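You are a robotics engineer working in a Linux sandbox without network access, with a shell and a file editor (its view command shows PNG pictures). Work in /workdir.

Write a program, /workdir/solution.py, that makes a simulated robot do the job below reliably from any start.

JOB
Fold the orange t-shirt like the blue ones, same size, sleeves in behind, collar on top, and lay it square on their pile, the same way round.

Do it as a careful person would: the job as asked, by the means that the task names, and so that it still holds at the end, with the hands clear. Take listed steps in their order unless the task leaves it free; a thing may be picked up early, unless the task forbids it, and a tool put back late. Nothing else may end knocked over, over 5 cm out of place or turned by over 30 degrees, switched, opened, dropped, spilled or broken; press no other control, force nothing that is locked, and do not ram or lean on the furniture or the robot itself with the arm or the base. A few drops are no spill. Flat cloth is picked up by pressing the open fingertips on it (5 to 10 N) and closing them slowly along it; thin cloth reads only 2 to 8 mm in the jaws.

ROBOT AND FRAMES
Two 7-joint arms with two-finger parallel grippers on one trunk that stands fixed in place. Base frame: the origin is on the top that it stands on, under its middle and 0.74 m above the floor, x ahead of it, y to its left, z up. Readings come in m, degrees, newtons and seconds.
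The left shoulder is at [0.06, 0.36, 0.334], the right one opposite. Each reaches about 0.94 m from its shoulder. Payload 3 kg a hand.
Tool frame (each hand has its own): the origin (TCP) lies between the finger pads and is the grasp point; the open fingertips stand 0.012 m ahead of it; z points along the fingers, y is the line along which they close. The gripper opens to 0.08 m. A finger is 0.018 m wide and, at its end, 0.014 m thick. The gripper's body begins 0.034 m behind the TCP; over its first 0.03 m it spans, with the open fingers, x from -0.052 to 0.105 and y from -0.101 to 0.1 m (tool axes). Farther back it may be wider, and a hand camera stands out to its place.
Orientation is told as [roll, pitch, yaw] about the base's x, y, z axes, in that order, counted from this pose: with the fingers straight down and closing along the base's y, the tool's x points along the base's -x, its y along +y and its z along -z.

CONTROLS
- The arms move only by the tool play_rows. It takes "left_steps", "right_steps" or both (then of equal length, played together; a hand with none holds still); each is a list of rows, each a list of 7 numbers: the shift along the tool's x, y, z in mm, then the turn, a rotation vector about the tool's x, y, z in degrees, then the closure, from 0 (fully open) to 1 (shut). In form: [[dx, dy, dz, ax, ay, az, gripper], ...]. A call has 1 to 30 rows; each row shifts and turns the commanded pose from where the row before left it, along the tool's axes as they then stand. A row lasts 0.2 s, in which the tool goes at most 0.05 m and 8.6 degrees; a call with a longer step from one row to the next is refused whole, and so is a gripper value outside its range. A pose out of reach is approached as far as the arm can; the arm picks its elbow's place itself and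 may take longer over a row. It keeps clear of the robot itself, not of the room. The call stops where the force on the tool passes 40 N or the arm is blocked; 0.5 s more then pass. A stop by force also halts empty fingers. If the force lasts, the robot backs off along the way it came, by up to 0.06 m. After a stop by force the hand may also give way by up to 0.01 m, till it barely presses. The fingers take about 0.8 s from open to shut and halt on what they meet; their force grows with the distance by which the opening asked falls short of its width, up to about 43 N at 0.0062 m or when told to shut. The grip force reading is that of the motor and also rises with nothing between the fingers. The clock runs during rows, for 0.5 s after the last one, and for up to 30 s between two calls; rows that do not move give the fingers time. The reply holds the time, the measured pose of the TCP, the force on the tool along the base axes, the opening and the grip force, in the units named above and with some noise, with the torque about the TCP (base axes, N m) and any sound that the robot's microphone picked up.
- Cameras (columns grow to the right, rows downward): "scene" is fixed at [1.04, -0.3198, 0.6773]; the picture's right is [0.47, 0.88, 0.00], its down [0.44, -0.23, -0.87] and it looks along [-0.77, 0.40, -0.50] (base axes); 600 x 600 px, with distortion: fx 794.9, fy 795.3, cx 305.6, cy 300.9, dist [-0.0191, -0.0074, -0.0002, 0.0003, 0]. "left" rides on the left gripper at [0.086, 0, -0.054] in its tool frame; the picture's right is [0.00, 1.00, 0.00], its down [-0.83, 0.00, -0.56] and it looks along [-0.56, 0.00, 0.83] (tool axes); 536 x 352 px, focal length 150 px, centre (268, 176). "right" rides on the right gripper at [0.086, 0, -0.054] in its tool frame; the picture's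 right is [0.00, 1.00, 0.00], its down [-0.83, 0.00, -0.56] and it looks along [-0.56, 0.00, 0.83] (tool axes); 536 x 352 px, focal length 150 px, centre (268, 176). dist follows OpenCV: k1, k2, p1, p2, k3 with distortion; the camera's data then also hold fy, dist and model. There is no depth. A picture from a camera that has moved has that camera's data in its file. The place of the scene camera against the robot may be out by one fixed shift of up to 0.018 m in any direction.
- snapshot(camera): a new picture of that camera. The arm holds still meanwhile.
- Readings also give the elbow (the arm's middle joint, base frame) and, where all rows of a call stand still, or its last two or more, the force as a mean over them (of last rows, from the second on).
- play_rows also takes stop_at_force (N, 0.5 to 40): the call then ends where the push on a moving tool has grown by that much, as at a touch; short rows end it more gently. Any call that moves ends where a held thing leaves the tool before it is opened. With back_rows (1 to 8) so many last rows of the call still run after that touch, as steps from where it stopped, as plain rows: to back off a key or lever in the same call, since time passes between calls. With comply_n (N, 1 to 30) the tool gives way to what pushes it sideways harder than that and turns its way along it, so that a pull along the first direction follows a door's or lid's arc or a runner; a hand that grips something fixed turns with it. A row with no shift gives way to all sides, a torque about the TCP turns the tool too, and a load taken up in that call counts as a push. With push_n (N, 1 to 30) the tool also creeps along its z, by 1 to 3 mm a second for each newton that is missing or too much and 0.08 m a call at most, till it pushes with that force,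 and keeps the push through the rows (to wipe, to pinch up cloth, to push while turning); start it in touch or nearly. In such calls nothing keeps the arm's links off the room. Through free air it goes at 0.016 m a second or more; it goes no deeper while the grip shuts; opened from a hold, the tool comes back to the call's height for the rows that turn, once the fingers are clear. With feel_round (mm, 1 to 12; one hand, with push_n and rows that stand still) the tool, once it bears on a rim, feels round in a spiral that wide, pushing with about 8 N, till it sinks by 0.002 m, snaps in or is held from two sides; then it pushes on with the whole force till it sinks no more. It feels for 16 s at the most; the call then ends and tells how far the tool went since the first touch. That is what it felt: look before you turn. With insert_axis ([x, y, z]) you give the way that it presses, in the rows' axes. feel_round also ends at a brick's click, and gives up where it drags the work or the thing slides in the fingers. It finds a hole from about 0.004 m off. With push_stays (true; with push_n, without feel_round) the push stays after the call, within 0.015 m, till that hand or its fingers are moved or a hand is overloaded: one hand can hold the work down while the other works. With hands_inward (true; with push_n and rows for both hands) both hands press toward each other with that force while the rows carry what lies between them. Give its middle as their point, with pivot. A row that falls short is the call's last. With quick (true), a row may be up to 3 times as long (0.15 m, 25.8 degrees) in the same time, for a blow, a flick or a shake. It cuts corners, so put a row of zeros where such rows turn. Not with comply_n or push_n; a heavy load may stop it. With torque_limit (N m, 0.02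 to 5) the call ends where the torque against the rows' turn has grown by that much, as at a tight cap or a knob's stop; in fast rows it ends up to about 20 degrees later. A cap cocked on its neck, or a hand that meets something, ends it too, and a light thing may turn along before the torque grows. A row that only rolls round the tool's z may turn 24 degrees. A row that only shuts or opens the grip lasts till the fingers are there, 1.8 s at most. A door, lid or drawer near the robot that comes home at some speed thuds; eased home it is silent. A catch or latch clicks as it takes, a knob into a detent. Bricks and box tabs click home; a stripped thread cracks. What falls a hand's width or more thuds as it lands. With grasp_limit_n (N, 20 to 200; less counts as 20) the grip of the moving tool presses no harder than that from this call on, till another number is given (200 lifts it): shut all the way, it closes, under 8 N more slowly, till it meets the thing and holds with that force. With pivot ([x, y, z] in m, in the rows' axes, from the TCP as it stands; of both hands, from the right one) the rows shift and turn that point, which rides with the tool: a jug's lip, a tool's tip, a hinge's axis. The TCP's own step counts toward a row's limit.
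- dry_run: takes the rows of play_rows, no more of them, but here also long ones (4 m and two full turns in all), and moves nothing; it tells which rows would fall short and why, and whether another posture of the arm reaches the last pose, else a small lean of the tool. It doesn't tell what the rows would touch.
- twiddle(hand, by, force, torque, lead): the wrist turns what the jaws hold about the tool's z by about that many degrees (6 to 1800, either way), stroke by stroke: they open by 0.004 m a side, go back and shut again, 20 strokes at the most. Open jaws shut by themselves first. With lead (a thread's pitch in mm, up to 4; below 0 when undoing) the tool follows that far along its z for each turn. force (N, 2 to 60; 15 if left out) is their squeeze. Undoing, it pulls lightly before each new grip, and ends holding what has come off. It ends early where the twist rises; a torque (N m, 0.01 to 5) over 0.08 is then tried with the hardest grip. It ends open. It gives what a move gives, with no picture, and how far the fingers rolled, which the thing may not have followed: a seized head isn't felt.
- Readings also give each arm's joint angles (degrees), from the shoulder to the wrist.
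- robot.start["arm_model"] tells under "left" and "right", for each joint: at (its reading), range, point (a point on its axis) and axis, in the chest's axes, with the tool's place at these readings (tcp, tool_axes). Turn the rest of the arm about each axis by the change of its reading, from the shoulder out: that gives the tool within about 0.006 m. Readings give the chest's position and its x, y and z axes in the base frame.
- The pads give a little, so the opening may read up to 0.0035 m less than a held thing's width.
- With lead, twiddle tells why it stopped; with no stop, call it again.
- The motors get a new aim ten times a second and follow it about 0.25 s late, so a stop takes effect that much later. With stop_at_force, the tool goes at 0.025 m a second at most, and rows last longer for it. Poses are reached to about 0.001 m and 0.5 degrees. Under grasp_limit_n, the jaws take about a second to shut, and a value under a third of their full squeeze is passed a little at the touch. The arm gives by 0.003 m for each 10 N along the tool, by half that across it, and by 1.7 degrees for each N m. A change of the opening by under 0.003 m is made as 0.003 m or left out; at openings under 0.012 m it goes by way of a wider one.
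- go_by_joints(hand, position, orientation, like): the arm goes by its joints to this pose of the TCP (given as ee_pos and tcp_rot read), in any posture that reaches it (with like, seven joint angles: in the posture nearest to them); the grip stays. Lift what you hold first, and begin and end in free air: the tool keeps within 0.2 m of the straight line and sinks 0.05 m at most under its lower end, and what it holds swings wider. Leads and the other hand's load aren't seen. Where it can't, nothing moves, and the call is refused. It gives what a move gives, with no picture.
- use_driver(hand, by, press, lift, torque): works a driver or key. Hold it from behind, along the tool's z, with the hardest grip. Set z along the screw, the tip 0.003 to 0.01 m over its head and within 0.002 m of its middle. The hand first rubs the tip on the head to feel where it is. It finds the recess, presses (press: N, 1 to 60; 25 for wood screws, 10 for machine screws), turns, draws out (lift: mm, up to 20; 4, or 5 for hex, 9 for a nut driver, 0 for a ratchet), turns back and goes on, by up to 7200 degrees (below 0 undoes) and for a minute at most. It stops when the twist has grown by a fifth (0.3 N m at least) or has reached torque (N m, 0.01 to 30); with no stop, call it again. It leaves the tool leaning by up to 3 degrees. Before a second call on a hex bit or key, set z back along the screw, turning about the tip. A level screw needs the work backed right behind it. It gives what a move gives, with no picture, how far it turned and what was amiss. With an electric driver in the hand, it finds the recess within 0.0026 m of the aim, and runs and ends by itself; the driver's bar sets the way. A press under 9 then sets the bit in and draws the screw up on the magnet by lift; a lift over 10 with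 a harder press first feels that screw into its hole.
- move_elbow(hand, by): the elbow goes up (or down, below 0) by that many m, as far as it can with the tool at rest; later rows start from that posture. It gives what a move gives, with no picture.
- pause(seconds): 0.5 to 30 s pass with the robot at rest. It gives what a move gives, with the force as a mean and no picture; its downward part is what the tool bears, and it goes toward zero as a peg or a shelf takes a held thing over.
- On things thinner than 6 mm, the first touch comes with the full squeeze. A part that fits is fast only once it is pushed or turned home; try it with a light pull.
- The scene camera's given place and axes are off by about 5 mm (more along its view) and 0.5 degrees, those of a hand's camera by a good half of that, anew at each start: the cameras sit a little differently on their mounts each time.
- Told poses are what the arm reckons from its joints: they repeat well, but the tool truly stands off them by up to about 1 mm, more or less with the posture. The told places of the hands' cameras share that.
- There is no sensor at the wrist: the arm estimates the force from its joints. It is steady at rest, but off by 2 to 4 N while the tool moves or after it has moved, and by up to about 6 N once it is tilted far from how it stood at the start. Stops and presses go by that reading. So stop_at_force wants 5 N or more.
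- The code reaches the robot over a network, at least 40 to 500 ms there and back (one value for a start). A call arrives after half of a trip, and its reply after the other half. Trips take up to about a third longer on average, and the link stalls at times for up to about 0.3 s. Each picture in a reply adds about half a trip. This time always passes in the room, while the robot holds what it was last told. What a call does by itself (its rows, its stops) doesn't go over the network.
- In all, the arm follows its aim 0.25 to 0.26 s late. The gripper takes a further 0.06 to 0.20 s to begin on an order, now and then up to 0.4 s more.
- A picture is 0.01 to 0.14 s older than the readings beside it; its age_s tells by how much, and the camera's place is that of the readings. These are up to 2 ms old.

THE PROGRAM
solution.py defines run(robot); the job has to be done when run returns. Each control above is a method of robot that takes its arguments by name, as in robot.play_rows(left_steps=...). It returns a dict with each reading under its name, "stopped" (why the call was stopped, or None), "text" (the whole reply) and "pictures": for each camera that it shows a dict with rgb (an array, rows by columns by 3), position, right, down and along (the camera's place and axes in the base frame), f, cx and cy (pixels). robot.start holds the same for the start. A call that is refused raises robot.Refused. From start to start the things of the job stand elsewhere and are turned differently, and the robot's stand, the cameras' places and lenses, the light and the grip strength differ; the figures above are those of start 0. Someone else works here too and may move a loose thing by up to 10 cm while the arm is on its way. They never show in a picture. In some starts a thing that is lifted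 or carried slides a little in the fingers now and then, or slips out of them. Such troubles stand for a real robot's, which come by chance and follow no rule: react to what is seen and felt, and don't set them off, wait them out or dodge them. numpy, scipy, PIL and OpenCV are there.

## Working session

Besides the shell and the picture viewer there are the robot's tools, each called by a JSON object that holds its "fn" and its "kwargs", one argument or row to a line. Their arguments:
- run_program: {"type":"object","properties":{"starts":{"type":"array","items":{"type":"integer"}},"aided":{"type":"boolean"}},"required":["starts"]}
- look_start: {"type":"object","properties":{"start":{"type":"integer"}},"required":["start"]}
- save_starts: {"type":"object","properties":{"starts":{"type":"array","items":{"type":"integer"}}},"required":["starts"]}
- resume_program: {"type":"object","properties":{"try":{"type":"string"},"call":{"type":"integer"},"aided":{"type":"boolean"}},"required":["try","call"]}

Start 0 reads:
clock: 0.0
left_ee_pos: [0.534, 0.2056, 0.319]
left_tcp_rot: [0.0, 0.0, 0.0]
left_wrist_force: [0.0, 0.0, 0.0]
left_torque: [0.0, 0.0, 0.0]
left_opening: 0.0801
left_finger_force: 0.1
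left_joint angles: [11.8, -7.5, 6.1, 129.3, 0.9, 58.2, 17.4]
left_elbow: [0.0969, 0.343, 0.6581]
right_ee_pos: [0.5985, -0.2686, 0.3092]
right_tcp_rot: [0.0, 0.0, 0.0]
right_wrist_force: [0.0, 0.0, 0.0]
right_torque: [0.0, 0.0, 0.0]
right_opening: 0.0801
right_finger_force: 0.1
right_joint angles: [5.6, 1.1, 4.0, 120.7, -0.1, 58.2, 9.7]
right_elbow: [0.1469, -0.3458, 0.6481]
chest position: [0.0001, 0.0, 0.3339]
chest axes: [[1.0, 0.0, 0.0], [0.0, 1.0, 0.0], [0.0, 0.0, 1.0]]
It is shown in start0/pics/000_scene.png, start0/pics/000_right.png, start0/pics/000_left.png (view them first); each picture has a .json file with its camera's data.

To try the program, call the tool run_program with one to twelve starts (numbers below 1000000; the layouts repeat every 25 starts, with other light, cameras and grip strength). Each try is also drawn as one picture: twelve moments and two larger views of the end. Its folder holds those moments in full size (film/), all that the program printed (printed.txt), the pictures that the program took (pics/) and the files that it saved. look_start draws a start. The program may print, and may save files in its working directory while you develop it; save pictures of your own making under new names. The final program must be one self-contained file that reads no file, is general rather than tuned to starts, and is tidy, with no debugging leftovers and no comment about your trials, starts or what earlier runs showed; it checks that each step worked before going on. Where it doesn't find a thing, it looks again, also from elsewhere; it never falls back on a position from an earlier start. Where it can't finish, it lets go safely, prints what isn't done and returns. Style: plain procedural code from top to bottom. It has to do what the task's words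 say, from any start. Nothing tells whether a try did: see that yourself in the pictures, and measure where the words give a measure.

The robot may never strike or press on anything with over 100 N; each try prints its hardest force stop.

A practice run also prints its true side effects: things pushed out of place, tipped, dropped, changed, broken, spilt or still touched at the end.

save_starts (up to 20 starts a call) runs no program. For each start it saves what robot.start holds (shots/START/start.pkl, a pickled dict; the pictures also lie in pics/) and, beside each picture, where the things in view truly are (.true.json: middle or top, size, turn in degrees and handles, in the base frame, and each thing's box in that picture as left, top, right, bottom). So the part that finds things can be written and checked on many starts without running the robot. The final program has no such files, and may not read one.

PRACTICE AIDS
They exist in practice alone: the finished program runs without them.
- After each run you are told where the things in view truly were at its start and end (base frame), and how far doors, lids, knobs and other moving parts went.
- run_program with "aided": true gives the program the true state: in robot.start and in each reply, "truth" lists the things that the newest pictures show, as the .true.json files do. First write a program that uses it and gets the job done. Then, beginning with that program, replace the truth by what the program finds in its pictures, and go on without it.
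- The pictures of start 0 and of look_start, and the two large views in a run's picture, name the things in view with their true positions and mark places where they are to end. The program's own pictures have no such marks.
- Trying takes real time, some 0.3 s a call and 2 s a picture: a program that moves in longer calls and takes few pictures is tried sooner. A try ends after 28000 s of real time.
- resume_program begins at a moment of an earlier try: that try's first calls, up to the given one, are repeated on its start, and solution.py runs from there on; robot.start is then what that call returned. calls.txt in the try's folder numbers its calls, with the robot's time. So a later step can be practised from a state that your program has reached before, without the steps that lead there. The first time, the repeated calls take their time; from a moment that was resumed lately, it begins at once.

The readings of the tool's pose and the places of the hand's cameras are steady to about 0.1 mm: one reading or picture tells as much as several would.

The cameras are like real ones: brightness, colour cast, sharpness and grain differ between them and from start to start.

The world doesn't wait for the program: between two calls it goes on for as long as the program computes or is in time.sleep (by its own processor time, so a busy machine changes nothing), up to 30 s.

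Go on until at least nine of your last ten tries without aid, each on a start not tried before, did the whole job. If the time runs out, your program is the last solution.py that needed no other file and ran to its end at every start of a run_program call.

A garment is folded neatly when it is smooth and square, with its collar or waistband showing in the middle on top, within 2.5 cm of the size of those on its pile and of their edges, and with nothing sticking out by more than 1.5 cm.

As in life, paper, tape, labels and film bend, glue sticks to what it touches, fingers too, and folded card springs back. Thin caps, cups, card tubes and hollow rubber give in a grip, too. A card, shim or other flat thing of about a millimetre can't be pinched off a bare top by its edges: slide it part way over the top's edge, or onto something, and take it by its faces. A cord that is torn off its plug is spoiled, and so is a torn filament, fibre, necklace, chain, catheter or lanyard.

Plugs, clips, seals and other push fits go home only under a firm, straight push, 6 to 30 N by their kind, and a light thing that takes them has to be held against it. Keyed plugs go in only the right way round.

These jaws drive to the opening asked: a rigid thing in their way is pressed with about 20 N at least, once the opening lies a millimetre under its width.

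```bash
cd /workdir; ls -laR . | head -50; cat start0/pics/*.json; nproc; free -g; python3 -c "import cv2, scipy, numpy; print(cv2.__version__, scipy.__version__, numpy.__version__)"; pip list 2>/dev/null
```

```text
.:
total 16
drwxr-xr-x  4 agent agent 4096 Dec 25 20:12 .
drwxr-xr-x 22 root  root  4096 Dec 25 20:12 ..
drwxr-xr-x  2 agent agent 4096 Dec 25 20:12 pics
drwxr-xr-x  3 agent agent 4096 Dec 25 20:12 start0

./pics:
total 8
drwxr-xr-x 2 agent agent 4096 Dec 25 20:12 .
drwxr-xr-x 4 agent agent 4096 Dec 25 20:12 ..

./start0:
total 12
drwxr-xr-x 3 agent agent 4096 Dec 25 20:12 .
drwxr-xr-x 4 agent agent 4096 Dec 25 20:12 ..
drwxr-xr-x 2 agent agent 4096 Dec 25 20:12 pics

./start0/pics:
total 1020
drwxr-xr-x 2 agent agent   4096 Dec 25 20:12 .
drwxr-xr-x 3 agent agent   4096 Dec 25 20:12 ..
-rw-r--r-- 1 agent agent    195 Jan  1  1970 000_left.json
-rw-r--r-- 1 agent agent 282812 Jan  1  1970 000_left.png
-rw-r--r-- 1 agent agent    193 Jan  1  1970 000_right.json
-rw-r--r-- 1 agent agent 324465 Jan  1  1970 000_right.png
-rw-r--r-- 1 agent agent    276 Jan  1  1970 000_scene.json
-rw-r--r-- 1 agent agent 407035 Jan  1  1970 000_scene.png
{"position": [0.4481, 0.2058, 0.3728], "right": [-0.0008, 1.0, 0.0009], "down": [0.8275, 0.0001, 0.5615], "along": [0.5615, 0.0012, -0.8275], "f": 150.4, "cx": 268.0, "cy": 176.0, "age_s": 0.017}{"position": [0.5122, -0.2683, 0.3632], "right": [0.0004, 1.0, 0.001], "down": [0.827, -0.0008, 0.5623], "along": [0.5623, 0.0005, -0.827], "f": 150.4, "cx": 268.0, "cy": 176.0, "age_s": 0.014}{"position": [1.04, -0.3198, 0.6773], "right": [0.4668, 0.8843, 0.0], "down": [0.4401, -0.2323, -0.8674], "along": [-0.7671, 0.4049, -0.4977], "f": 794.9, "cx": 305.6, "cy": 300.9, "fy": 795.3, "dist": [-0.0191, -0.0074, -0.0002, 0.0003, 0], "model":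 "radial", "age_s": 0.026}2
               total        used        free      shared  buff/cache   available
Mem:               3           0           3           0           0           3
Swap:              0           0           0
4.12.0 1.16.1 2.3.5
```

View /workdir/start0/pics/000_scene.png

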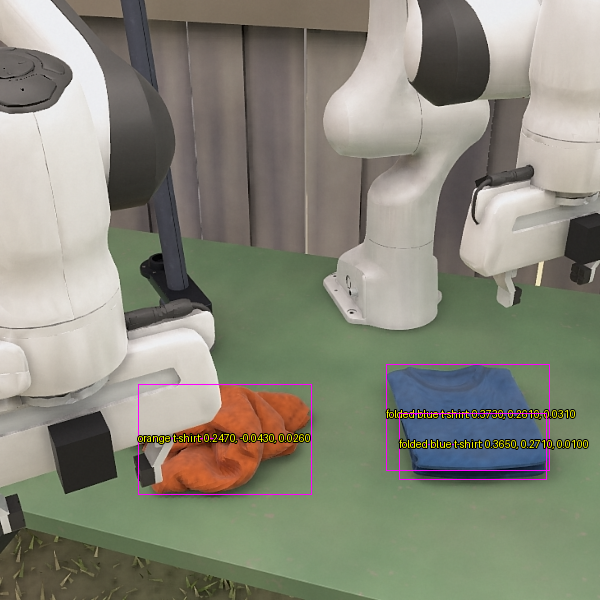

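View /workdir/start0/pics/000_left.png

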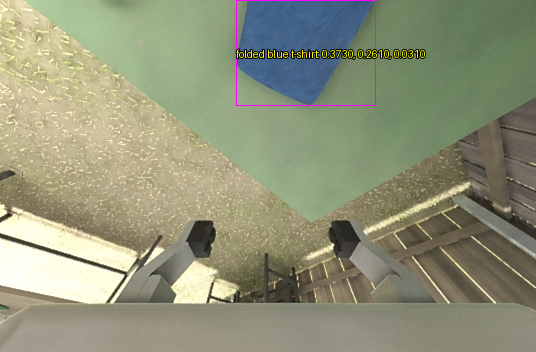

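View /workdir/start0/pics/000_right.png

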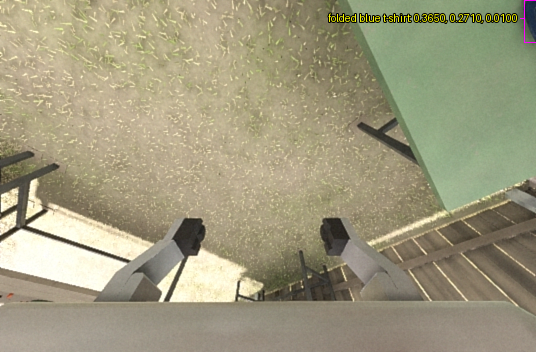

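{"fn": "save_starts", "kwargs": {
  "starts": [0,1,2,3,4,5,6,7,8,9,10,11,12]
}}

```text
shots/0: start.pkl, pics/000_scene.true.json, pics/000_right.true.json, pics/000_left.true.json
shots/1: start.pkl, pics/000_scene.true.json, pics/000_right.true.json, pics/000_left.true.json
shots/2: start.pkl, pics/000_scene.true.json, pics/000_right.true.json, pics/000_left.true.json
shots/3: start.pkl, pics/000_scene.true.json, pics/000_right.true.json, pics/000_left.true.json
shots/4: start.pkl, pics/000_scene.true.json, pics/000_right.true.json, pics/000_left.true.json
shots/5: start.pkl, pics/000_scene.true.json, pics/000_right.true.json, pics/000_left.true.json
shots/6: start.pkl, pics/000_scene.true.json, pics/000_right.true.json, pics/000_left.true.json
shots/7: start.pkl, pics/000_scene.true.json, pics/000_right.true.json, pics/000_left.true.json
shots/8: start.pkl, pics/000_scene.true.json, pics/000_right.true.json, pics/000_left.true.json
shots/9: start.pkl, pics/000_scene.true.json, pics/000_right.true.json, pics/000_left.true.json
shots/10: start.pkl, pics/000_scene.true.json, pics/000_right.true.json, pics/000_left.true.json
shots/11: start.pkl, pics/000_scene.true.json, pics/000_right.true.json, pics/000_left.true.json
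shots/12: start.pkl, pics/000_scene.true.json, pics/000_right.true.json, pics/000_left.true.json
```

{"fn": "look_start", "kwargs": {
  "start": 1
}}

```text
clock: 0.0
left_ee_pos: [0.4997, 0.2515, 0.2738]
left_tcp_rot: [0.0, -0.1, -0.1]
left_wrist_force: [0.0, 0.0, 0.0]
left_torque: [0.0, 0.0, 0.0]
left_opening: 0.0801
left_finger_force: 0.1
left_joint angles: [7.9, -12.0, 5.9, 141.2, 1.5, 50.6, 12.6]
left_elbow: [0.073, 0.35, 0.6601]
right_ee_pos: [0.4965, -0.1756, 0.3391]
right_tcp_rot: [0.0, 0.0, -0.1]
right_wrist_force: [0.0, 0.0, 0.0]
right_torque: [0.0, 0.0, 0.0]
right_opening: 0.0801
right_finger_force: 0.0
right_joint angles: [15.4, -12.9, 7.1, 131.9, 1.8, 61.0, 21.6]
right_elbow: [0.0659, -0.348, 0.66]
chest position: [-0.0, 0.0001, 0.3341]
chest axes: [[1.0, 0.0, 0.0], [0.0, 1.0, 0.0], [0.0, 0.0, 1.0]]
pictures: runs/002_start1/pics/000_scene.png, runs/002_start1/pics/000_right.png, runs/002_start1/pics/000_left.png
```

```bash
cd /workdir; cat shots/0/pics/000_scene.true.json; echo; python3 -c "
import pickle
d=pickle.load(open('shots/0/start.pkl','rb'))
for k,v in d.items():
    if k=='pictures':
        for c,p in v.items(): print(c,{a:(b if a!='rgb' else b.shape) for a,b in p.items()})
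    else: print(k,repr(v))
"
mkdir -p my; python3 -c "
import cv2,numpy as np
ims=[cv2.resize(cv2.imread(f'shots/{i}/pics/000_scene.png'),(450,450)) for i in range(1,13)]
cv2.imwrite('my/scenes1.png',np.vstack([np.hstack(ims[r*4:r*4+4]) for r in range(3)]))
"; which gcc g++ cc; python3 --version; python3 -c "import mujoco"; python3 -c "import torch"; python3 -c "import numba"; python3 -c "import matplotlib";  python3 -c "import skimage"
```

```text
{"time_s": 0.0, "things": [{"name": "orange t-shirt", "centre": [0.247, -0.043, 0.026], "corners": [[0.145, -0.094, 0.008], [0.298, -0.148, 0.005], [0.347, -0.034, 0.031], [0.244, 0.092, 0.007]], "top_z": 0.073, "own_corners": [[0.24, -0.026, 0.001], [0.221, -0.09, 0.001], [0.211, -0.131, 0.005], [0.254, 0.055, 0.001]], "lies_open": 0.24, "neck": [0.164, -0.123, 0.001], "box": [138, 384, 311, 494]}, {"name": "folded blue t-shirt", "centre": [0.373, 0.261, 0.031], "size": [0.189, 0.229, 0.021], "yaw": 66.0, "tilt": 0, "foot_top_z": [0.021, 0.042], "box": [386, 364, 549, 470]}, {"name": "folded blue t-shirt", "centre": [0.365, 0.271, 0.01], "size": [0.189, 0.229, 0.021], "yaw": 63.0, "tilt": 0, "foot_top_z": [-0.002, 0.022], "box": [399, 413, 546, 479]}]}
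stopped None
text 'clock: 0.0\nleft_ee_pos: [0.534, 0.2056, 0.319]\nleft_tcp_rot: [0.0, 0.0, 0.0]\nleft_wrist_force: [0.0, 0.0, 0.0]\nleft_torque: [0.0, 0.0, 0.0]\nleft_opening: 0.0801\nleft_finger_force: 0.1\nleft_joint angles: [11.8, -7.5, 6.1, 129.3, 0.9, 58.2, 17.4]\nleft_elbow: [0.0969, 0.343, 0.6581]\nright_ee_pos: [0.5985, -0.2686, 0.3092]\nright_tcp_rot: [0.0, 0.0, 0.0]\nright_wrist_force: [0.0, 0.0, 0.0]\nright_torque: [0.0, 0.0, 0.0]\nright_opening: 0.0801\nright_finger_force: 0.1\nright_joint angles: [5.6, 1.1, 4.0, 120.7, -0.1, 58.2, 9.7]\nright_elbow: [0.1469, -0.3458, 0.6481]\nchest position: [0.0001, 0.0, 0.3339]\nchest axes: [[1.0, 0.0, 0.0], [0.0, 1.0, 0.0], [0.0, 0.0, 1.0]]'
clock 0.0
left_ee_pos [0.534, 0.2056, 0.319]
left_tcp_rot [0.0, 0.0, 0.0]
left_wrist_force [0.0, 0.0, 0.0]
left_torque [0.0, 0.0, 0.0]
left_opening 0.0801
left_finger_force 0.1
left_joint angles [11.8, -7.5, 6.1, 129.3, 0.9, 58.2, 17.4]
left_elbow [0.0969, 0.343, 0.6581]
right_ee_pos [0.5985, -0.2686, 0.3092]
right_tcp_rot [0.0, 0.0, 0.0]
right_wrist_force [0.0, 0.0, 0.0]
right_torque [0.0, 0.0, 0.0]
right_opening 0.0801
right_finger_force 0.1
right_joint angles [5.6, 1.1, 4.0, 120.7, -0.1, 58.2, 9.7]
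right_elbow [0.1469, -0.3458, 0.6481]
chest position [0.0001, 0.0, 0.3339]
chest axes [[1.0, 0.0, 0.0], [0.0, 1.0, 0.0], [0.0, 0.0, 1.0]]
scene {'position': array([ 1.04  , -0.3198,  0.6773]), 'right': array([0.4668, 0.8843, 0.    ]), 'down': array([ 0.4401, -0.2323, -0.8674]), 'along': array([-0.7671,  0.4049, -0.4977]), 'f': 794.9, 'cx': 305.6, 'cy': 300.9, 'fy': 795.3, 'dist': array([-0.0191, -0.0074, -0.0002,  0.0003,  0.    ]), 'model': 'radial', 'age_s': 0.026, 'rgb': (600, 600, 3)}
right {'position': array([ 0.5122, -0.2683,  0.3632]), 'right': array([4.e-04, 1.e+00, 1.e-03]), 'down': array([ 8.270e-01, -8.000e-04,  5.623e-01]), 'along': array([ 5.623e-01,  5.000e-04, -8.270e-01]), 'f': 150.4, 'cx': 268.0, 'cy': 176.0, 'age_s': 0.014, 'rgb': (352, 536, 3)}
left {'position': array([0.4481, 0.2058, 0.3728]), 'right': array([-8.e-04,  1.e+00,  9.e-04]), 'down': array([8.275e-01, 1.000e-04, 5.615e-01]), 'along': array([ 0.5615,  0.0012, -0.8275]), 'f': 150.4, 'cx': 268.0, 'cy': 176.0, 'age_s': 0.017, 'rgb': (352, 536, 3)}
arm_model {'left': {'at': [11.82, -7.54, 6.06, 129.28, 0.94, 58.24, 17.35], 'range': [[-164.0, 164.0], [-99.0, 99.0], [-164.0, 164.0], [6.0, 174.0], [-164.0, 164.0], [-33.0, 179.0], [-209.0, 119.0]], 'point': [[0.06, 0.36, 0.0], [0.06, 0.36, 0.0], [0.0194, 0.3685, 0.3133], [0.0972, 0.3433, 0.3241], [0.4499, 0.2318, 0.192], [0.4499, 0.2318, 0.192], [0.5339, 0.2056, 0.085]], 'axis': [[0.0, 0.0, -1.0], [0.2048, 0.9788, 0.0], [0.1285, -0.0269, -0.9913], [0.3061, 0.9519, 0.0139], [-0.8115, 0.2533, 0.5266], [0.2979, 0.9546, 0.0], [0.0003, 0.0, 1.0]], 'slides': [False, False, False, False, False, False, False], 'tcp': [0.5338, 0.2056, -0.015], 'tool_axes': [[-1.0, -0.0003, 0.0003], [-0.0003, 1.0, 0.0], [-0.0003, 0.0, -1.0]]}, 'right': {'at': [5.62, 1.08, 4.03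, 120.72, -0.09, 58.18, 9.73], 'range': [[-164.0, 164.0], [-99.0, 99.0], [-164.0, 164.0], [6.0, 174.0], [-164.0, 164.0], [-33.0, 179.0], [-209.0, 119.0]], 'point': [[0.06, -0.36, 0.0], [0.06, -0.36, 0.0], [0.0659, -0.3594, 0.316], [0.1472, -0.3456, 0.3144], [0.5118, -0.2834, 0.1822], [0.5118, -0.2834, 0.1822], [0.5986, -0.2686, 0.0752]], 'axis': [[0.0, 0.0, 1.0], [-0.098, 0.9952, 0.0], [0.0187, 0.0018, 0.9998], [-0.1676, 0.9859, 0.0013], [0.8378, 0.1431, -0.5269], [-0.1685, 0.9857, -0.0001], [0.0004, 0.0, -1.0]], 'slides': [False, False, False, False, False, False, False], 'tcp': [0.5986, -0.2686, -0.0248], 'tool_axes': [[-1.0, 0.0006, -0.0004], [0.0006, 1.0, 0.0], [0.0004, 0.0, -1.0]]}}
Python 3.13.15which: no gcc in (/usr/local/sbin:/usr/local/bin:/usr/sbin:/usr/bin:/sbin:/bin)
which: no g++ in (/usr/local/sbin:/usr/local/bin:/usr/sbin:/usr/bin:/sbin:/bin)
which: no cc in (/usr/local/sbin:/usr/local/bin:/usr/sbin:/usr/bin:/sbin:/bin)
Traceback (most recent call last):
  File "<string>", line 1, in <module>
    import torch
ModuleNotFoundError: No module named 'torch'
Traceback (most recent call last):
  File "<string>", line 1, in <module>
    import numba
ModuleNotFoundError: No module named 'numba'
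Traceback (most recent call last):
  File "<string>", line 1, in <module>
    import matplotlib
ModuleNotFoundError: No module named 'matplotlib'
Traceback (most recent call last):
  File "<string>", line 1, in <module>
    import skimage
ModuleNotFoundError: No module named 'skimage'
```

View /workdir/my/scenes1.png

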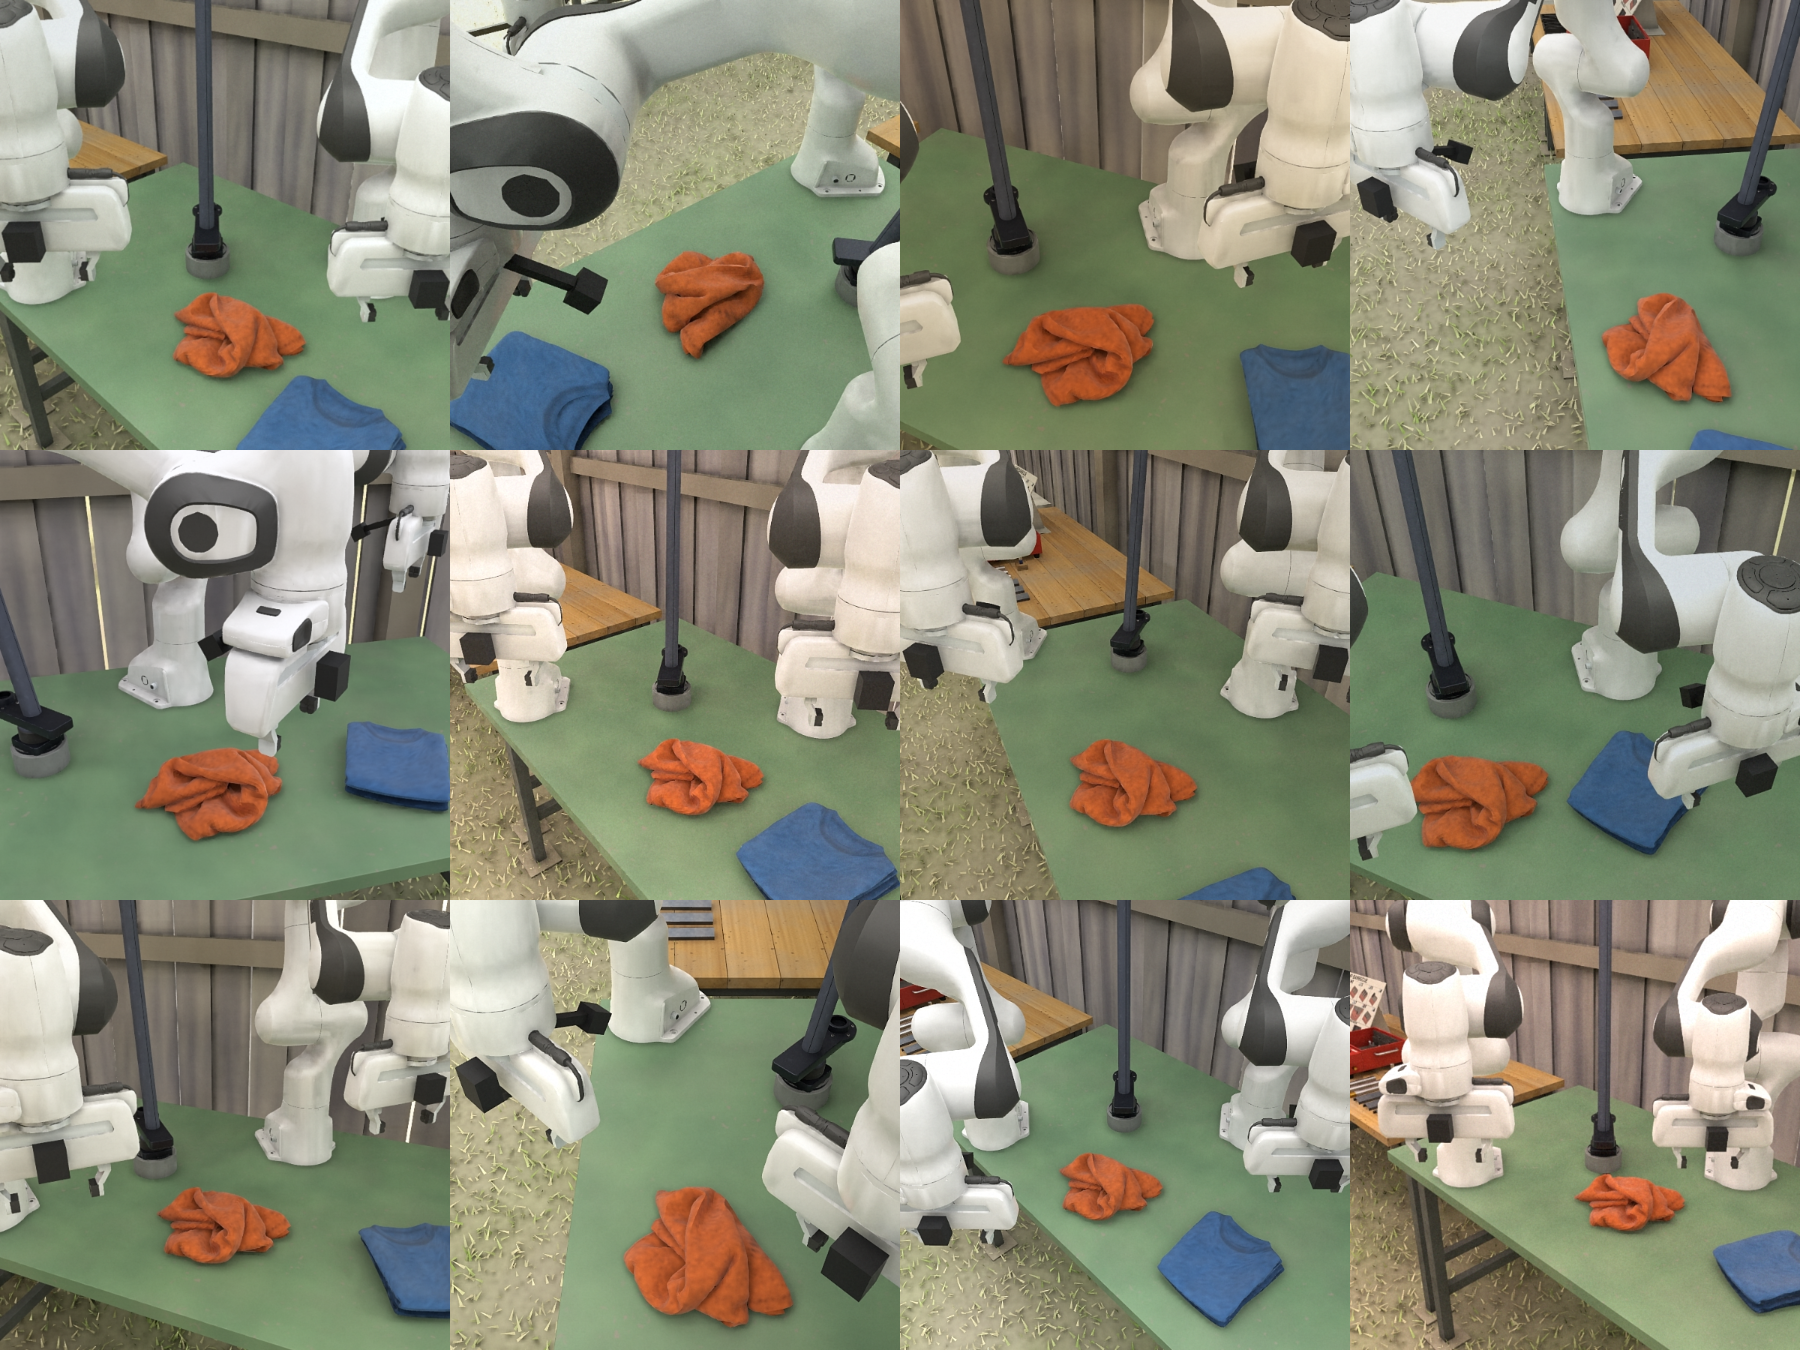

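{"fn": "save_starts", "kwargs": {
  "starts": [13,14,15,16,17,18,19,20,21,22,23,24]
}}

```text
shots/13: start.pkl, pics/000_scene.true.json, pics/000_right.true.json, pics/000_left.true.json
shots/14: start.pkl, pics/000_scene.true.json, pics/000_right.true.json, pics/000_left.true.json
shots/15: start.pkl, pics/000_scene.true.json, pics/000_right.true.json, pics/000_left.true.json
shots/16: start.pkl, pics/000_scene.true.json, pics/000_right.true.json, pics/000_left.true.json
shots/17: start.pkl, pics/000_scene.true.json, pics/000_right.true.json, pics/000_left.true.json
shots/18: start.pkl, pics/000_scene.true.json, pics/000_right.true.json, pics/000_left.true.json
shots/19: start.pkl, pics/000_scene.true.json, pics/000_right.true.json, pics/000_left.true.json
shots/20: start.pkl, pics/000_scene.true.json, pics/000_right.true.json, pics/000_left.true.json
shots/21: start.pkl, pics/000_scene.true.json, pics/000_right.true.json, pics/000_left.true.json
shots/22: start.pkl, pics/000_scene.true.json, pics/000_right.true.json, pics/000_left.true.json
shots/23: start.pkl, pics/000_scene.true.json, pics/000_right.true.json, pics/000_left.true.json
shots/24: start.pkl, pics/000_scene.true.json, pics/000_right.true.json, pics/000_left.true.json
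```

```bash
cd /workdir; python3 -c "
import json,pickle,numpy as np
for i in range(25):
    t=json.load(open(f'shots/{i}/pics/000_scene.true.json'))['things']
    d=pickle.load(open(f'shots/{i}/start.pkl','rb'))
    s=d['pictures']['scene']
    print(i,'cam',s['position'],s['along'],s['f'],s['rgb'].shape, d['pictures']['left']['f'],d['pictures']['right']['f'], d['chest position'])
    for x in t:
        if 'orange' in x['name']: print('   O',x['centre'],x['own_corners'],x['neck'],x['top_z'],x['lies_open'])
        else: print('   ',x['name'],x['centre'],x.get('size'),x.get('yaw'))
"
python3 -c "
import cv2,numpy as np
ims=[cv2.resize(cv2.imread(f'shots/{i}/pics/000_scene.png'),(450,450)) for i in range(13,25)]
cv2.imwrite('my/scenes2.png',np.vstack([np.hstack(ims[r*4:r*4+4]) for r in range(3)]))
"; python3 -c "import mujoco; print(mujoco.__version__)"
```

```text
0 cam [ 1.04   -0.3198  0.6773] [-0.7671  0.4049 -0.4977] 794.9 (600, 600, 3) 150.4 150.4 [0.0001, 0.0, 0.3339]
   O [0.247, -0.043, 0.026] [[0.24, -0.026, 0.001], [0.221, -0.09, 0.001], [0.211, -0.131, 0.005], [0.254, 0.055, 0.001]] [0.164, -0.123, 0.001] 0.073 0.24
    folded blue t-shirt [0.373, 0.261, 0.031] [0.189, 0.229, 0.021] 66.0
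    folded blue t-shirt [0.365, 0.271, 0.01] [0.189, 0.229, 0.021] 63.0
1 cam [1.0055 0.0213 0.6771] [-0.864   0.0185 -0.5031] 700.7 (600, 600, 3) 150.4 150.4 [-0.0, 0.0001, 0.3341]
   O [0.253, 0.049, 0.026] [[0.247, 0.068, 0.001], [0.223, 0.006, 0.001], [0.207, -0.034, 0.005], [0.271, 0.147, 0.001]] [0.162, -0.021, 0.001] 0.073 0.24
    folded blue t-shirt [0.495, 0.166, 0.031] [0.189, 0.229, 0.021] 50.0
    folded blue t-shirt [0.489, 0.179, 0.01] [0.189, 0.229, 0.021] 47.0
2 cam [0.261  0.6307 0.7374] [ 0.1037 -0.7101 -0.6965] 643.9 (600, 600, 3) 150.4 150.4 [-0.0001, -0.0, 0.3341]
   O [0.292, 0.068, 0.026] [[0.285, 0.086, 0.001], [0.264, 0.023, 0.001], [0.251, -0.018, 0.005], [0.303, 0.166, 0.001]] [0.205, -0.008, 0.001] 0.073 0.24
    folded blue t-shirt [0.539, 0.322, 0.031] [0.189, 0.229, 0.021] 72.0
    folded blue t-shirt [0.534, 0.335, 0.01] [0.189, 0.229, 0.021] 70.0
3 cam [ 0.9328 -0.09    0.7857] [-0.74    0.267  -0.6173] 794.9 (600, 600, 3) 150.4 150.4 [0.0001, -0.0001, 0.3339]
   O [0.282, 0.07, 0.026] [[0.27, 0.084, 0.001], [0.274, 0.017, 0.001], [0.277, -0.025, 0.005], [0.257, 0.165, 0.001]] [0.23, -0.033, 0.001] 0.073 0.24
    folded blue t-shirt [0.506, 0.346, 0.031] [0.189, 0.229, 0.021] 69.0
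    folded blue t-shirt [0.499, 0.358, 0.01] [0.189, 0.229, 0.021] 66.0
4 cam [1.029  0.3684 0.7845] [-0.6412 -0.4921 -0.5888] 794.9 (600, 600, 3) 150.4 150.4 [-0.0, -0.0, 0.334]
   O [0.372, 0.044, 0.026] [[0.368, 0.062, 0.001], [0.339, 0.002, 0.001], [0.322, -0.036, 0.005], [0.396, 0.14, 0.001]] [0.277, -0.021, 0.001] 0.073 0.24
    folded blue t-shirt [0.542, 0.295, 0.031] [0.189, 0.229, 0.021] 17.0
    folded blue t-shirt [0.544, 0.303, 0.01] [0.189, 0.229, 0.021] 14.0
5 cam [ 0.7406 -0.5317  0.6005] [-0.4656  0.7591 -0.455 ] 737.1 (600, 600, 3) 150.4 150.4 [-0.0001, -0.0, 0.3338]
   O [0.332, 0.093, 0.026] [[0.33, 0.111, 0.001], [0.296, 0.054, 0.001], [0.274, 0.017, 0.005], [0.365, 0.186, 0.001]] [0.232, 0.037, 0.001] 0.073 0.24
    folded blue t-shirt [0.565, 0.317, 0.031] [0.189, 0.229, 0.021] 17.0
    folded blue t-shirt [0.567, 0.324, 0.01] [0.189, 0.229, 0.021] 14.0
6 cam [1.0515 0.1176 0.6677] [-0.8649 -0.0814 -0.4953] 641.7 (600, 600, 3) 150.4 150.4 [-0.0001, -0.0002, 0.334]
   O [0.302, 0.087, 0.026] [[0.291, 0.103, 0.001], [0.284, 0.037, 0.001], [0.28, -0.005, 0.005], [0.293, 0.186, 0.001]] [0.233, -0.005, 0.001] 0.073 0.24
    folded blue t-shirt [0.498, 0.292, 0.031] [0.189, 0.229, 0.021] 39.0
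    folded blue t-shirt [0.501, 0.309, 0.01] [0.189, 0.229, 0.021] 36.0
7 cam [0.9936 0.3535 0.6687] [-0.7835 -0.2673 -0.561 ] 593.1 (600, 600, 3) 150.4 150.4 [0.0001, 0.0, 0.3339]
   O [0.428, 0.144, 0.026] [[0.416, 0.159, 0.001], [0.417, 0.092, 0.001], [0.417, 0.05, 0.005], [0.408, 0.241, 0.001]] [0.371, 0.045, 0.001] 0.073 0.24
    folded blue t-shirt [0.665, 0.395, 0.031] [0.189, 0.229, 0.021] 38.0
    folded blue t-shirt [0.669, 0.412, 0.01] [0.189, 0.229, 0.021] 35.0
8 cam [ 0.9451 -0.0833  0.8405] [-0.7097  0.2725 -0.6497] 794.9 (600, 600, 3) 150.4 150.4 [-0.0, -0.0001, 0.3339]
   O [0.27, -0.017, 0.026] [[0.262, 0.0, 0.001], [0.247, -0.066, 0.001], [0.239, -0.107, 0.005], [0.272, 0.082, 0.001]] [0.192, -0.102, 0.001] 0.073 0.24
    folded blue t-shirt [0.356, 0.254, 0.031] [0.189, 0.229, 0.021] 35.0
    folded blue t-shirt [0.36, 0.27, 0.01] [0.189, 0.229, 0.021] 32.0
9 cam [ 1.0524 -0.2561  0.6022] [-0.8361  0.3508 -0.4218] 705.0 (600, 600, 3) 150.4 150.4 [-0.0001, 0.0001, 0.3339]
   O [0.291, 0.047, 0.026] [[0.289, 0.066, 0.001], [0.252, 0.01, 0.001], [0.229, -0.025, 0.005], [0.329, 0.138, 0.001]] [0.187, -0.003, 0.001] 0.073 0.24
    folded blue t-shirt [0.535, 0.321, 0.031] [0.189, 0.229, 0.021] 71.0
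    folded blue t-shirt [0.53, 0.334, 0.01] [0.189, 0.229, 0.021] 69.0
10 cam [0.7261 0.3821 0.7639] [-0.4781 -0.4738 -0.7396] 794.9 (600, 600, 3) 150.4 150.4 [-0.0001, 0.0001, 0.3339]
   O [0.379, 0.113, 0.026] [[0.368, 0.128, 0.001], [0.366, 0.061, 0.001], [0.365, 0.019, 0.005], [0.362, 0.21, 0.001]] [0.319, 0.015, 0.001] 0.073 0.24
    folded blue t-shirt [0.531, 0.388, 0.031] [0.189, 0.229, 0.021] 56.0
    folded blue t-shirt [0.521, 0.397, 0.01] [0.189, 0.229, 0.021] 53.0
11 cam [1.0135 0.0325 0.8295] [-0.7657 -0.0151 -0.643 ] 608.8 (600, 600, 3) 150.4 150.4 [0.0001, -0.0001, 0.334]
   O [0.268, -0.036, 0.026] [[0.26, -0.019, 0.001], [0.244, -0.084, 0.001], [0.235, -0.125, 0.005], [0.271, 0.063, 0.001]] [0.188, -0.119, 0.001] 0.073 0.24
    folded blue t-shirt [0.481, 0.207, 0.031] [0.189, 0.229, 0.021] 46.0
    folded blue t-shirt [0.479, 0.22, 0.01] [0.189, 0.229, 0.021] 43.0
12 cam [ 1.427  -0.0187  0.7716] [-0.9082 -0.0276 -0.4175] 794.9 (600, 600, 3) 150.4 150.4 [0.0, 0.0, 0.334]
   O [0.221, 0.063, 0.026] [[0.211, 0.078, 0.001], [0.205, 0.012, 0.001], [0.202, -0.03, 0.005], [0.21, 0.161, 0.001]] [0.155, -0.031, 0.001] 0.073 0.24
    folded blue t-shirt [0.464, 0.347, 0.031] [0.189, 0.229, 0.021] 20.0
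    folded blue t-shirt [0.465, 0.355, 0.01] [0.189, 0.229, 0.021] 17.0
13 cam [0.9413 0.2175 0.8131] [-0.6881 -0.048  -0.724 ] 645.6 (600, 600, 3) 150.4 150.4 [0.0, 0.0001, 0.3341]
   O [0.424, 0.089, 0.026] [[0.419, 0.107, 0.001], [0.391, 0.047, 0.001], [0.373, 0.008, 0.005], [0.448, 0.184, 0.001]] [0.329, 0.024, 0.001] 0.073 0.24
    folded blue t-shirt [0.619, 0.354, 0.031] [0.189, 0.229, 0.021] 40.0
    folded blue t-shirt [0.622, 0.37, 0.01] [0.189, 0.229, 0.021] 37.0
14 cam [1.0784 0.1236 0.7078] [-0.8456 -0.042  -0.5321] 648.0 (600, 600, 3) 150.4 150.4 [-0.0001, -0.0001, 0.3339]
   O [0.375, 0.05, 0.026] [[0.369, 0.068, 0.001], [0.346, 0.005, 0.001], [0.332, -0.034, 0.005], [0.389, 0.148, 0.001]] [0.287, -0.023, 0.001] 0.073 0.24
    folded blue t-shirt [0.59, 0.297, 0.031] [0.189, 0.229, 0.021] 45.0
    folded blue t-shirt [0.589, 0.311, 0.01] [0.189, 0.229, 0.021] 43.0
15 cam [1.0622 0.0027 0.6456] [-0.8576  0.1594 -0.4891] 694.0 (600, 600, 3) 150.4 150.4 [-0.0, 0.0001, 0.334]
   O [0.331, 0.115, 0.026] [[0.323, 0.132, 0.001], [0.309, 0.067, 0.001], [0.301, 0.025, 0.005], [0.332, 0.214, 0.001]] [0.255, 0.03, 0.001] 0.073 0.24
    folded blue t-shirt [0.529, 0.412, 0.031] [0.189, 0.229, 0.021] 72.0
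    folded blue t-shirt [0.524, 0.425, 0.01] [0.189, 0.229, 0.021] 69.0
16 cam [1.1042 0.0572 0.6566] [-0.8692  0.0228 -0.4939] 635.1 (600, 600, 3) 150.4 150.4 [0.0, 0.0, 0.3338]
   O [0.363, 0.163, 0.026] [[0.353, 0.179, 0.001], [0.345, 0.113, 0.001], [0.341, 0.071, 0.005], [0.356, 0.261, 0.001]] [0.293, 0.071, 0.001] 0.073 0.24
    folded blue t-shirt [0.578, 0.286, 0.031] [0.189, 0.229, 0.021] 81.0
    folded blue t-shirt [0.572, 0.297, 0.01] [0.189, 0.229, 0.021] 78.0
17 cam [0.9107 0.1193 0.7474] [-0.7696  0.0073 -0.6385] 761.0 (600, 600, 3) 150.4 150.4 [-0.0002, 0.0001, 0.3339]
   O [0.31, 0.085, 0.026] [[0.305, 0.104, 0.001], [0.279, 0.042, 0.001], [0.264, 0.003, 0.005], [0.329, 0.182, 0.001]] [0.219, 0.016, 0.001] 0.073 0.24
    folded blue t-shirt [0.537, 0.408, 0.031] [0.189, 0.229, 0.021] 16.0
    folded blue t-shirt [0.54, 0.415, 0.01] [0.189, 0.229, 0.021] 13.0
18 cam [1.0828 0.0683 0.7294] [-0.8269 -0.2291 -0.5136] 794.9 (600, 600, 3) 150.4 150.4 [0.0, -0.0, 0.3339]
   O [0.204, 0.0, 0.026] [[0.197, 0.017, 0.001], [0.178, -0.047, 0.001], [0.167, -0.087, 0.005], [0.212, 0.098, 0.001]] [0.121, -0.079, 0.001] 0.073 0.24
    folded blue t-shirt [0.472, 0.183, 0.031] [0.189, 0.229, 0.021] 42.0
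    folded blue t-shirt [0.473, 0.199, 0.01] [0.189, 0.229, 0.021] 39.0
19 cam [0.908  0.4183 0.7426] [-0.5904 -0.5485 -0.5922] 794.9 (600, 600, 3) 150.4 150.4 [0.0001, 0.0, 0.3341]
   O [0.315, 0.08, 0.026] [[0.314, 0.099, 0.001], [0.275, 0.045, 0.001], [0.251, 0.011, 0.005], [0.356, 0.17, 0.001]] [0.21, 0.034, 0.001] 0.073 0.24
    folded blue t-shirt [0.542, 0.285, 0.031] [0.189, 0.229, 0.021] 49.0
    folded blue t-shirt [0.536, 0.298, 0.01] [0.189, 0.229, 0.021] 46.0
20 cam [ 1.4034 -0.1415  0.8453] [-0.8549  0.1985 -0.4794] 794.9 (600, 600, 3) 150.4 150.4 [0.0002, 0.0, 0.334]
   O [0.304, -0.027, 0.026] [[0.303, -0.008, 0.001], [0.262, -0.061, 0.001], [0.237, -0.095, 0.005], [0.347, 0.062, 0.001]] [0.197, -0.07, 0.001] 0.073 0.24
    folded blue t-shirt [0.515, 0.321, 0.031] [0.189, 0.229, 0.021] 52.0
    folded blue t-shirt [0.507, 0.333, 0.01] [0.189, 0.229, 0.021] 49.0
21 cam [0.3214 0.6522 0.7101] [-7.000e-04 -7.898e-01 -6.134e-01] 586.0 (600, 600, 3) 150.4 150.4 [-0.0001, -0.0, 0.3339]
   O [0.247, 0.047, 0.026] [[0.233, 0.059, 0.001], [0.244, -0.007, 0.001], [0.252, -0.048, 0.005], [0.211, 0.139, 0.001]] [0.207, -0.061, 0.001] 0.073 0.24
    folded blue t-shirt [0.45, 0.21, 0.031] [0.189, 0.229, 0.021] 61.0
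    folded blue t-shirt [0.44, 0.218, 0.01] [0.189, 0.229, 0.021] 59.0
22 cam [1.0865 0.1148 0.6584] [-0.8794 -0.1226 -0.46  ] 684.5 (600, 600, 3) 150.4 150.4 [-0.0, -0.0001, 0.3337]
   O [0.275, -0.012, 0.026] [[0.264, 0.004, 0.001], [0.257, -0.062, 0.001], [0.254, -0.104, 0.005], [0.265, 0.087, 0.001]] [0.207, -0.105, 0.001] 0.073 0.24
    folded blue t-shirt [0.449, 0.184, 0.031] [0.189, 0.229, 0.021] 65.0
    folded blue t-shirt [0.44, 0.194, 0.01] [0.189, 0.229, 0.021] 62.0
23 cam [1.0919 0.3017 0.5988] [-0.8522 -0.3238 -0.4111] 794.9 (600, 600, 3) 150.4 150.4 [0.0001, 0.0001, 0.334]
   O [0.278, 0.087, 0.026] [[0.273, 0.106, 0.001], [0.245, 0.045, 0.001], [0.228, 0.006, 0.005], [0.301, 0.183, 0.001]] [0.184, 0.021, 0.001] 0.073 0.24
    folded blue t-shirt [0.525, 0.366, 0.031] [0.189, 0.229, 0.021] 49.0
    folded blue t-shirt [0.519, 0.38, 0.01] [0.189, 0.229, 0.021] 46.0
24 cam [1.051  0.3006 0.7176] [-0.8195 -0.1947 -0.539 ] 569.1 (600, 600, 3) 150.4 150.4 [0.0002, 0.0, 0.334]
   O [0.335, 0.102, 0.026] [[0.325, 0.118, 0.001], [0.317, 0.052, 0.001], [0.313, 0.01, 0.005], [0.326, 0.2, 0.001]] [0.266, 0.01, 0.001] 0.073 0.24
    folded blue t-shirt [0.562, 0.275, 0.031] [0.189, 0.229, 0.021] 57.0
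    folded blue t-shirt [0.552, 0.284, 0.01] [0.189, 0.229, 0.021] 54.0
3.10.0
```

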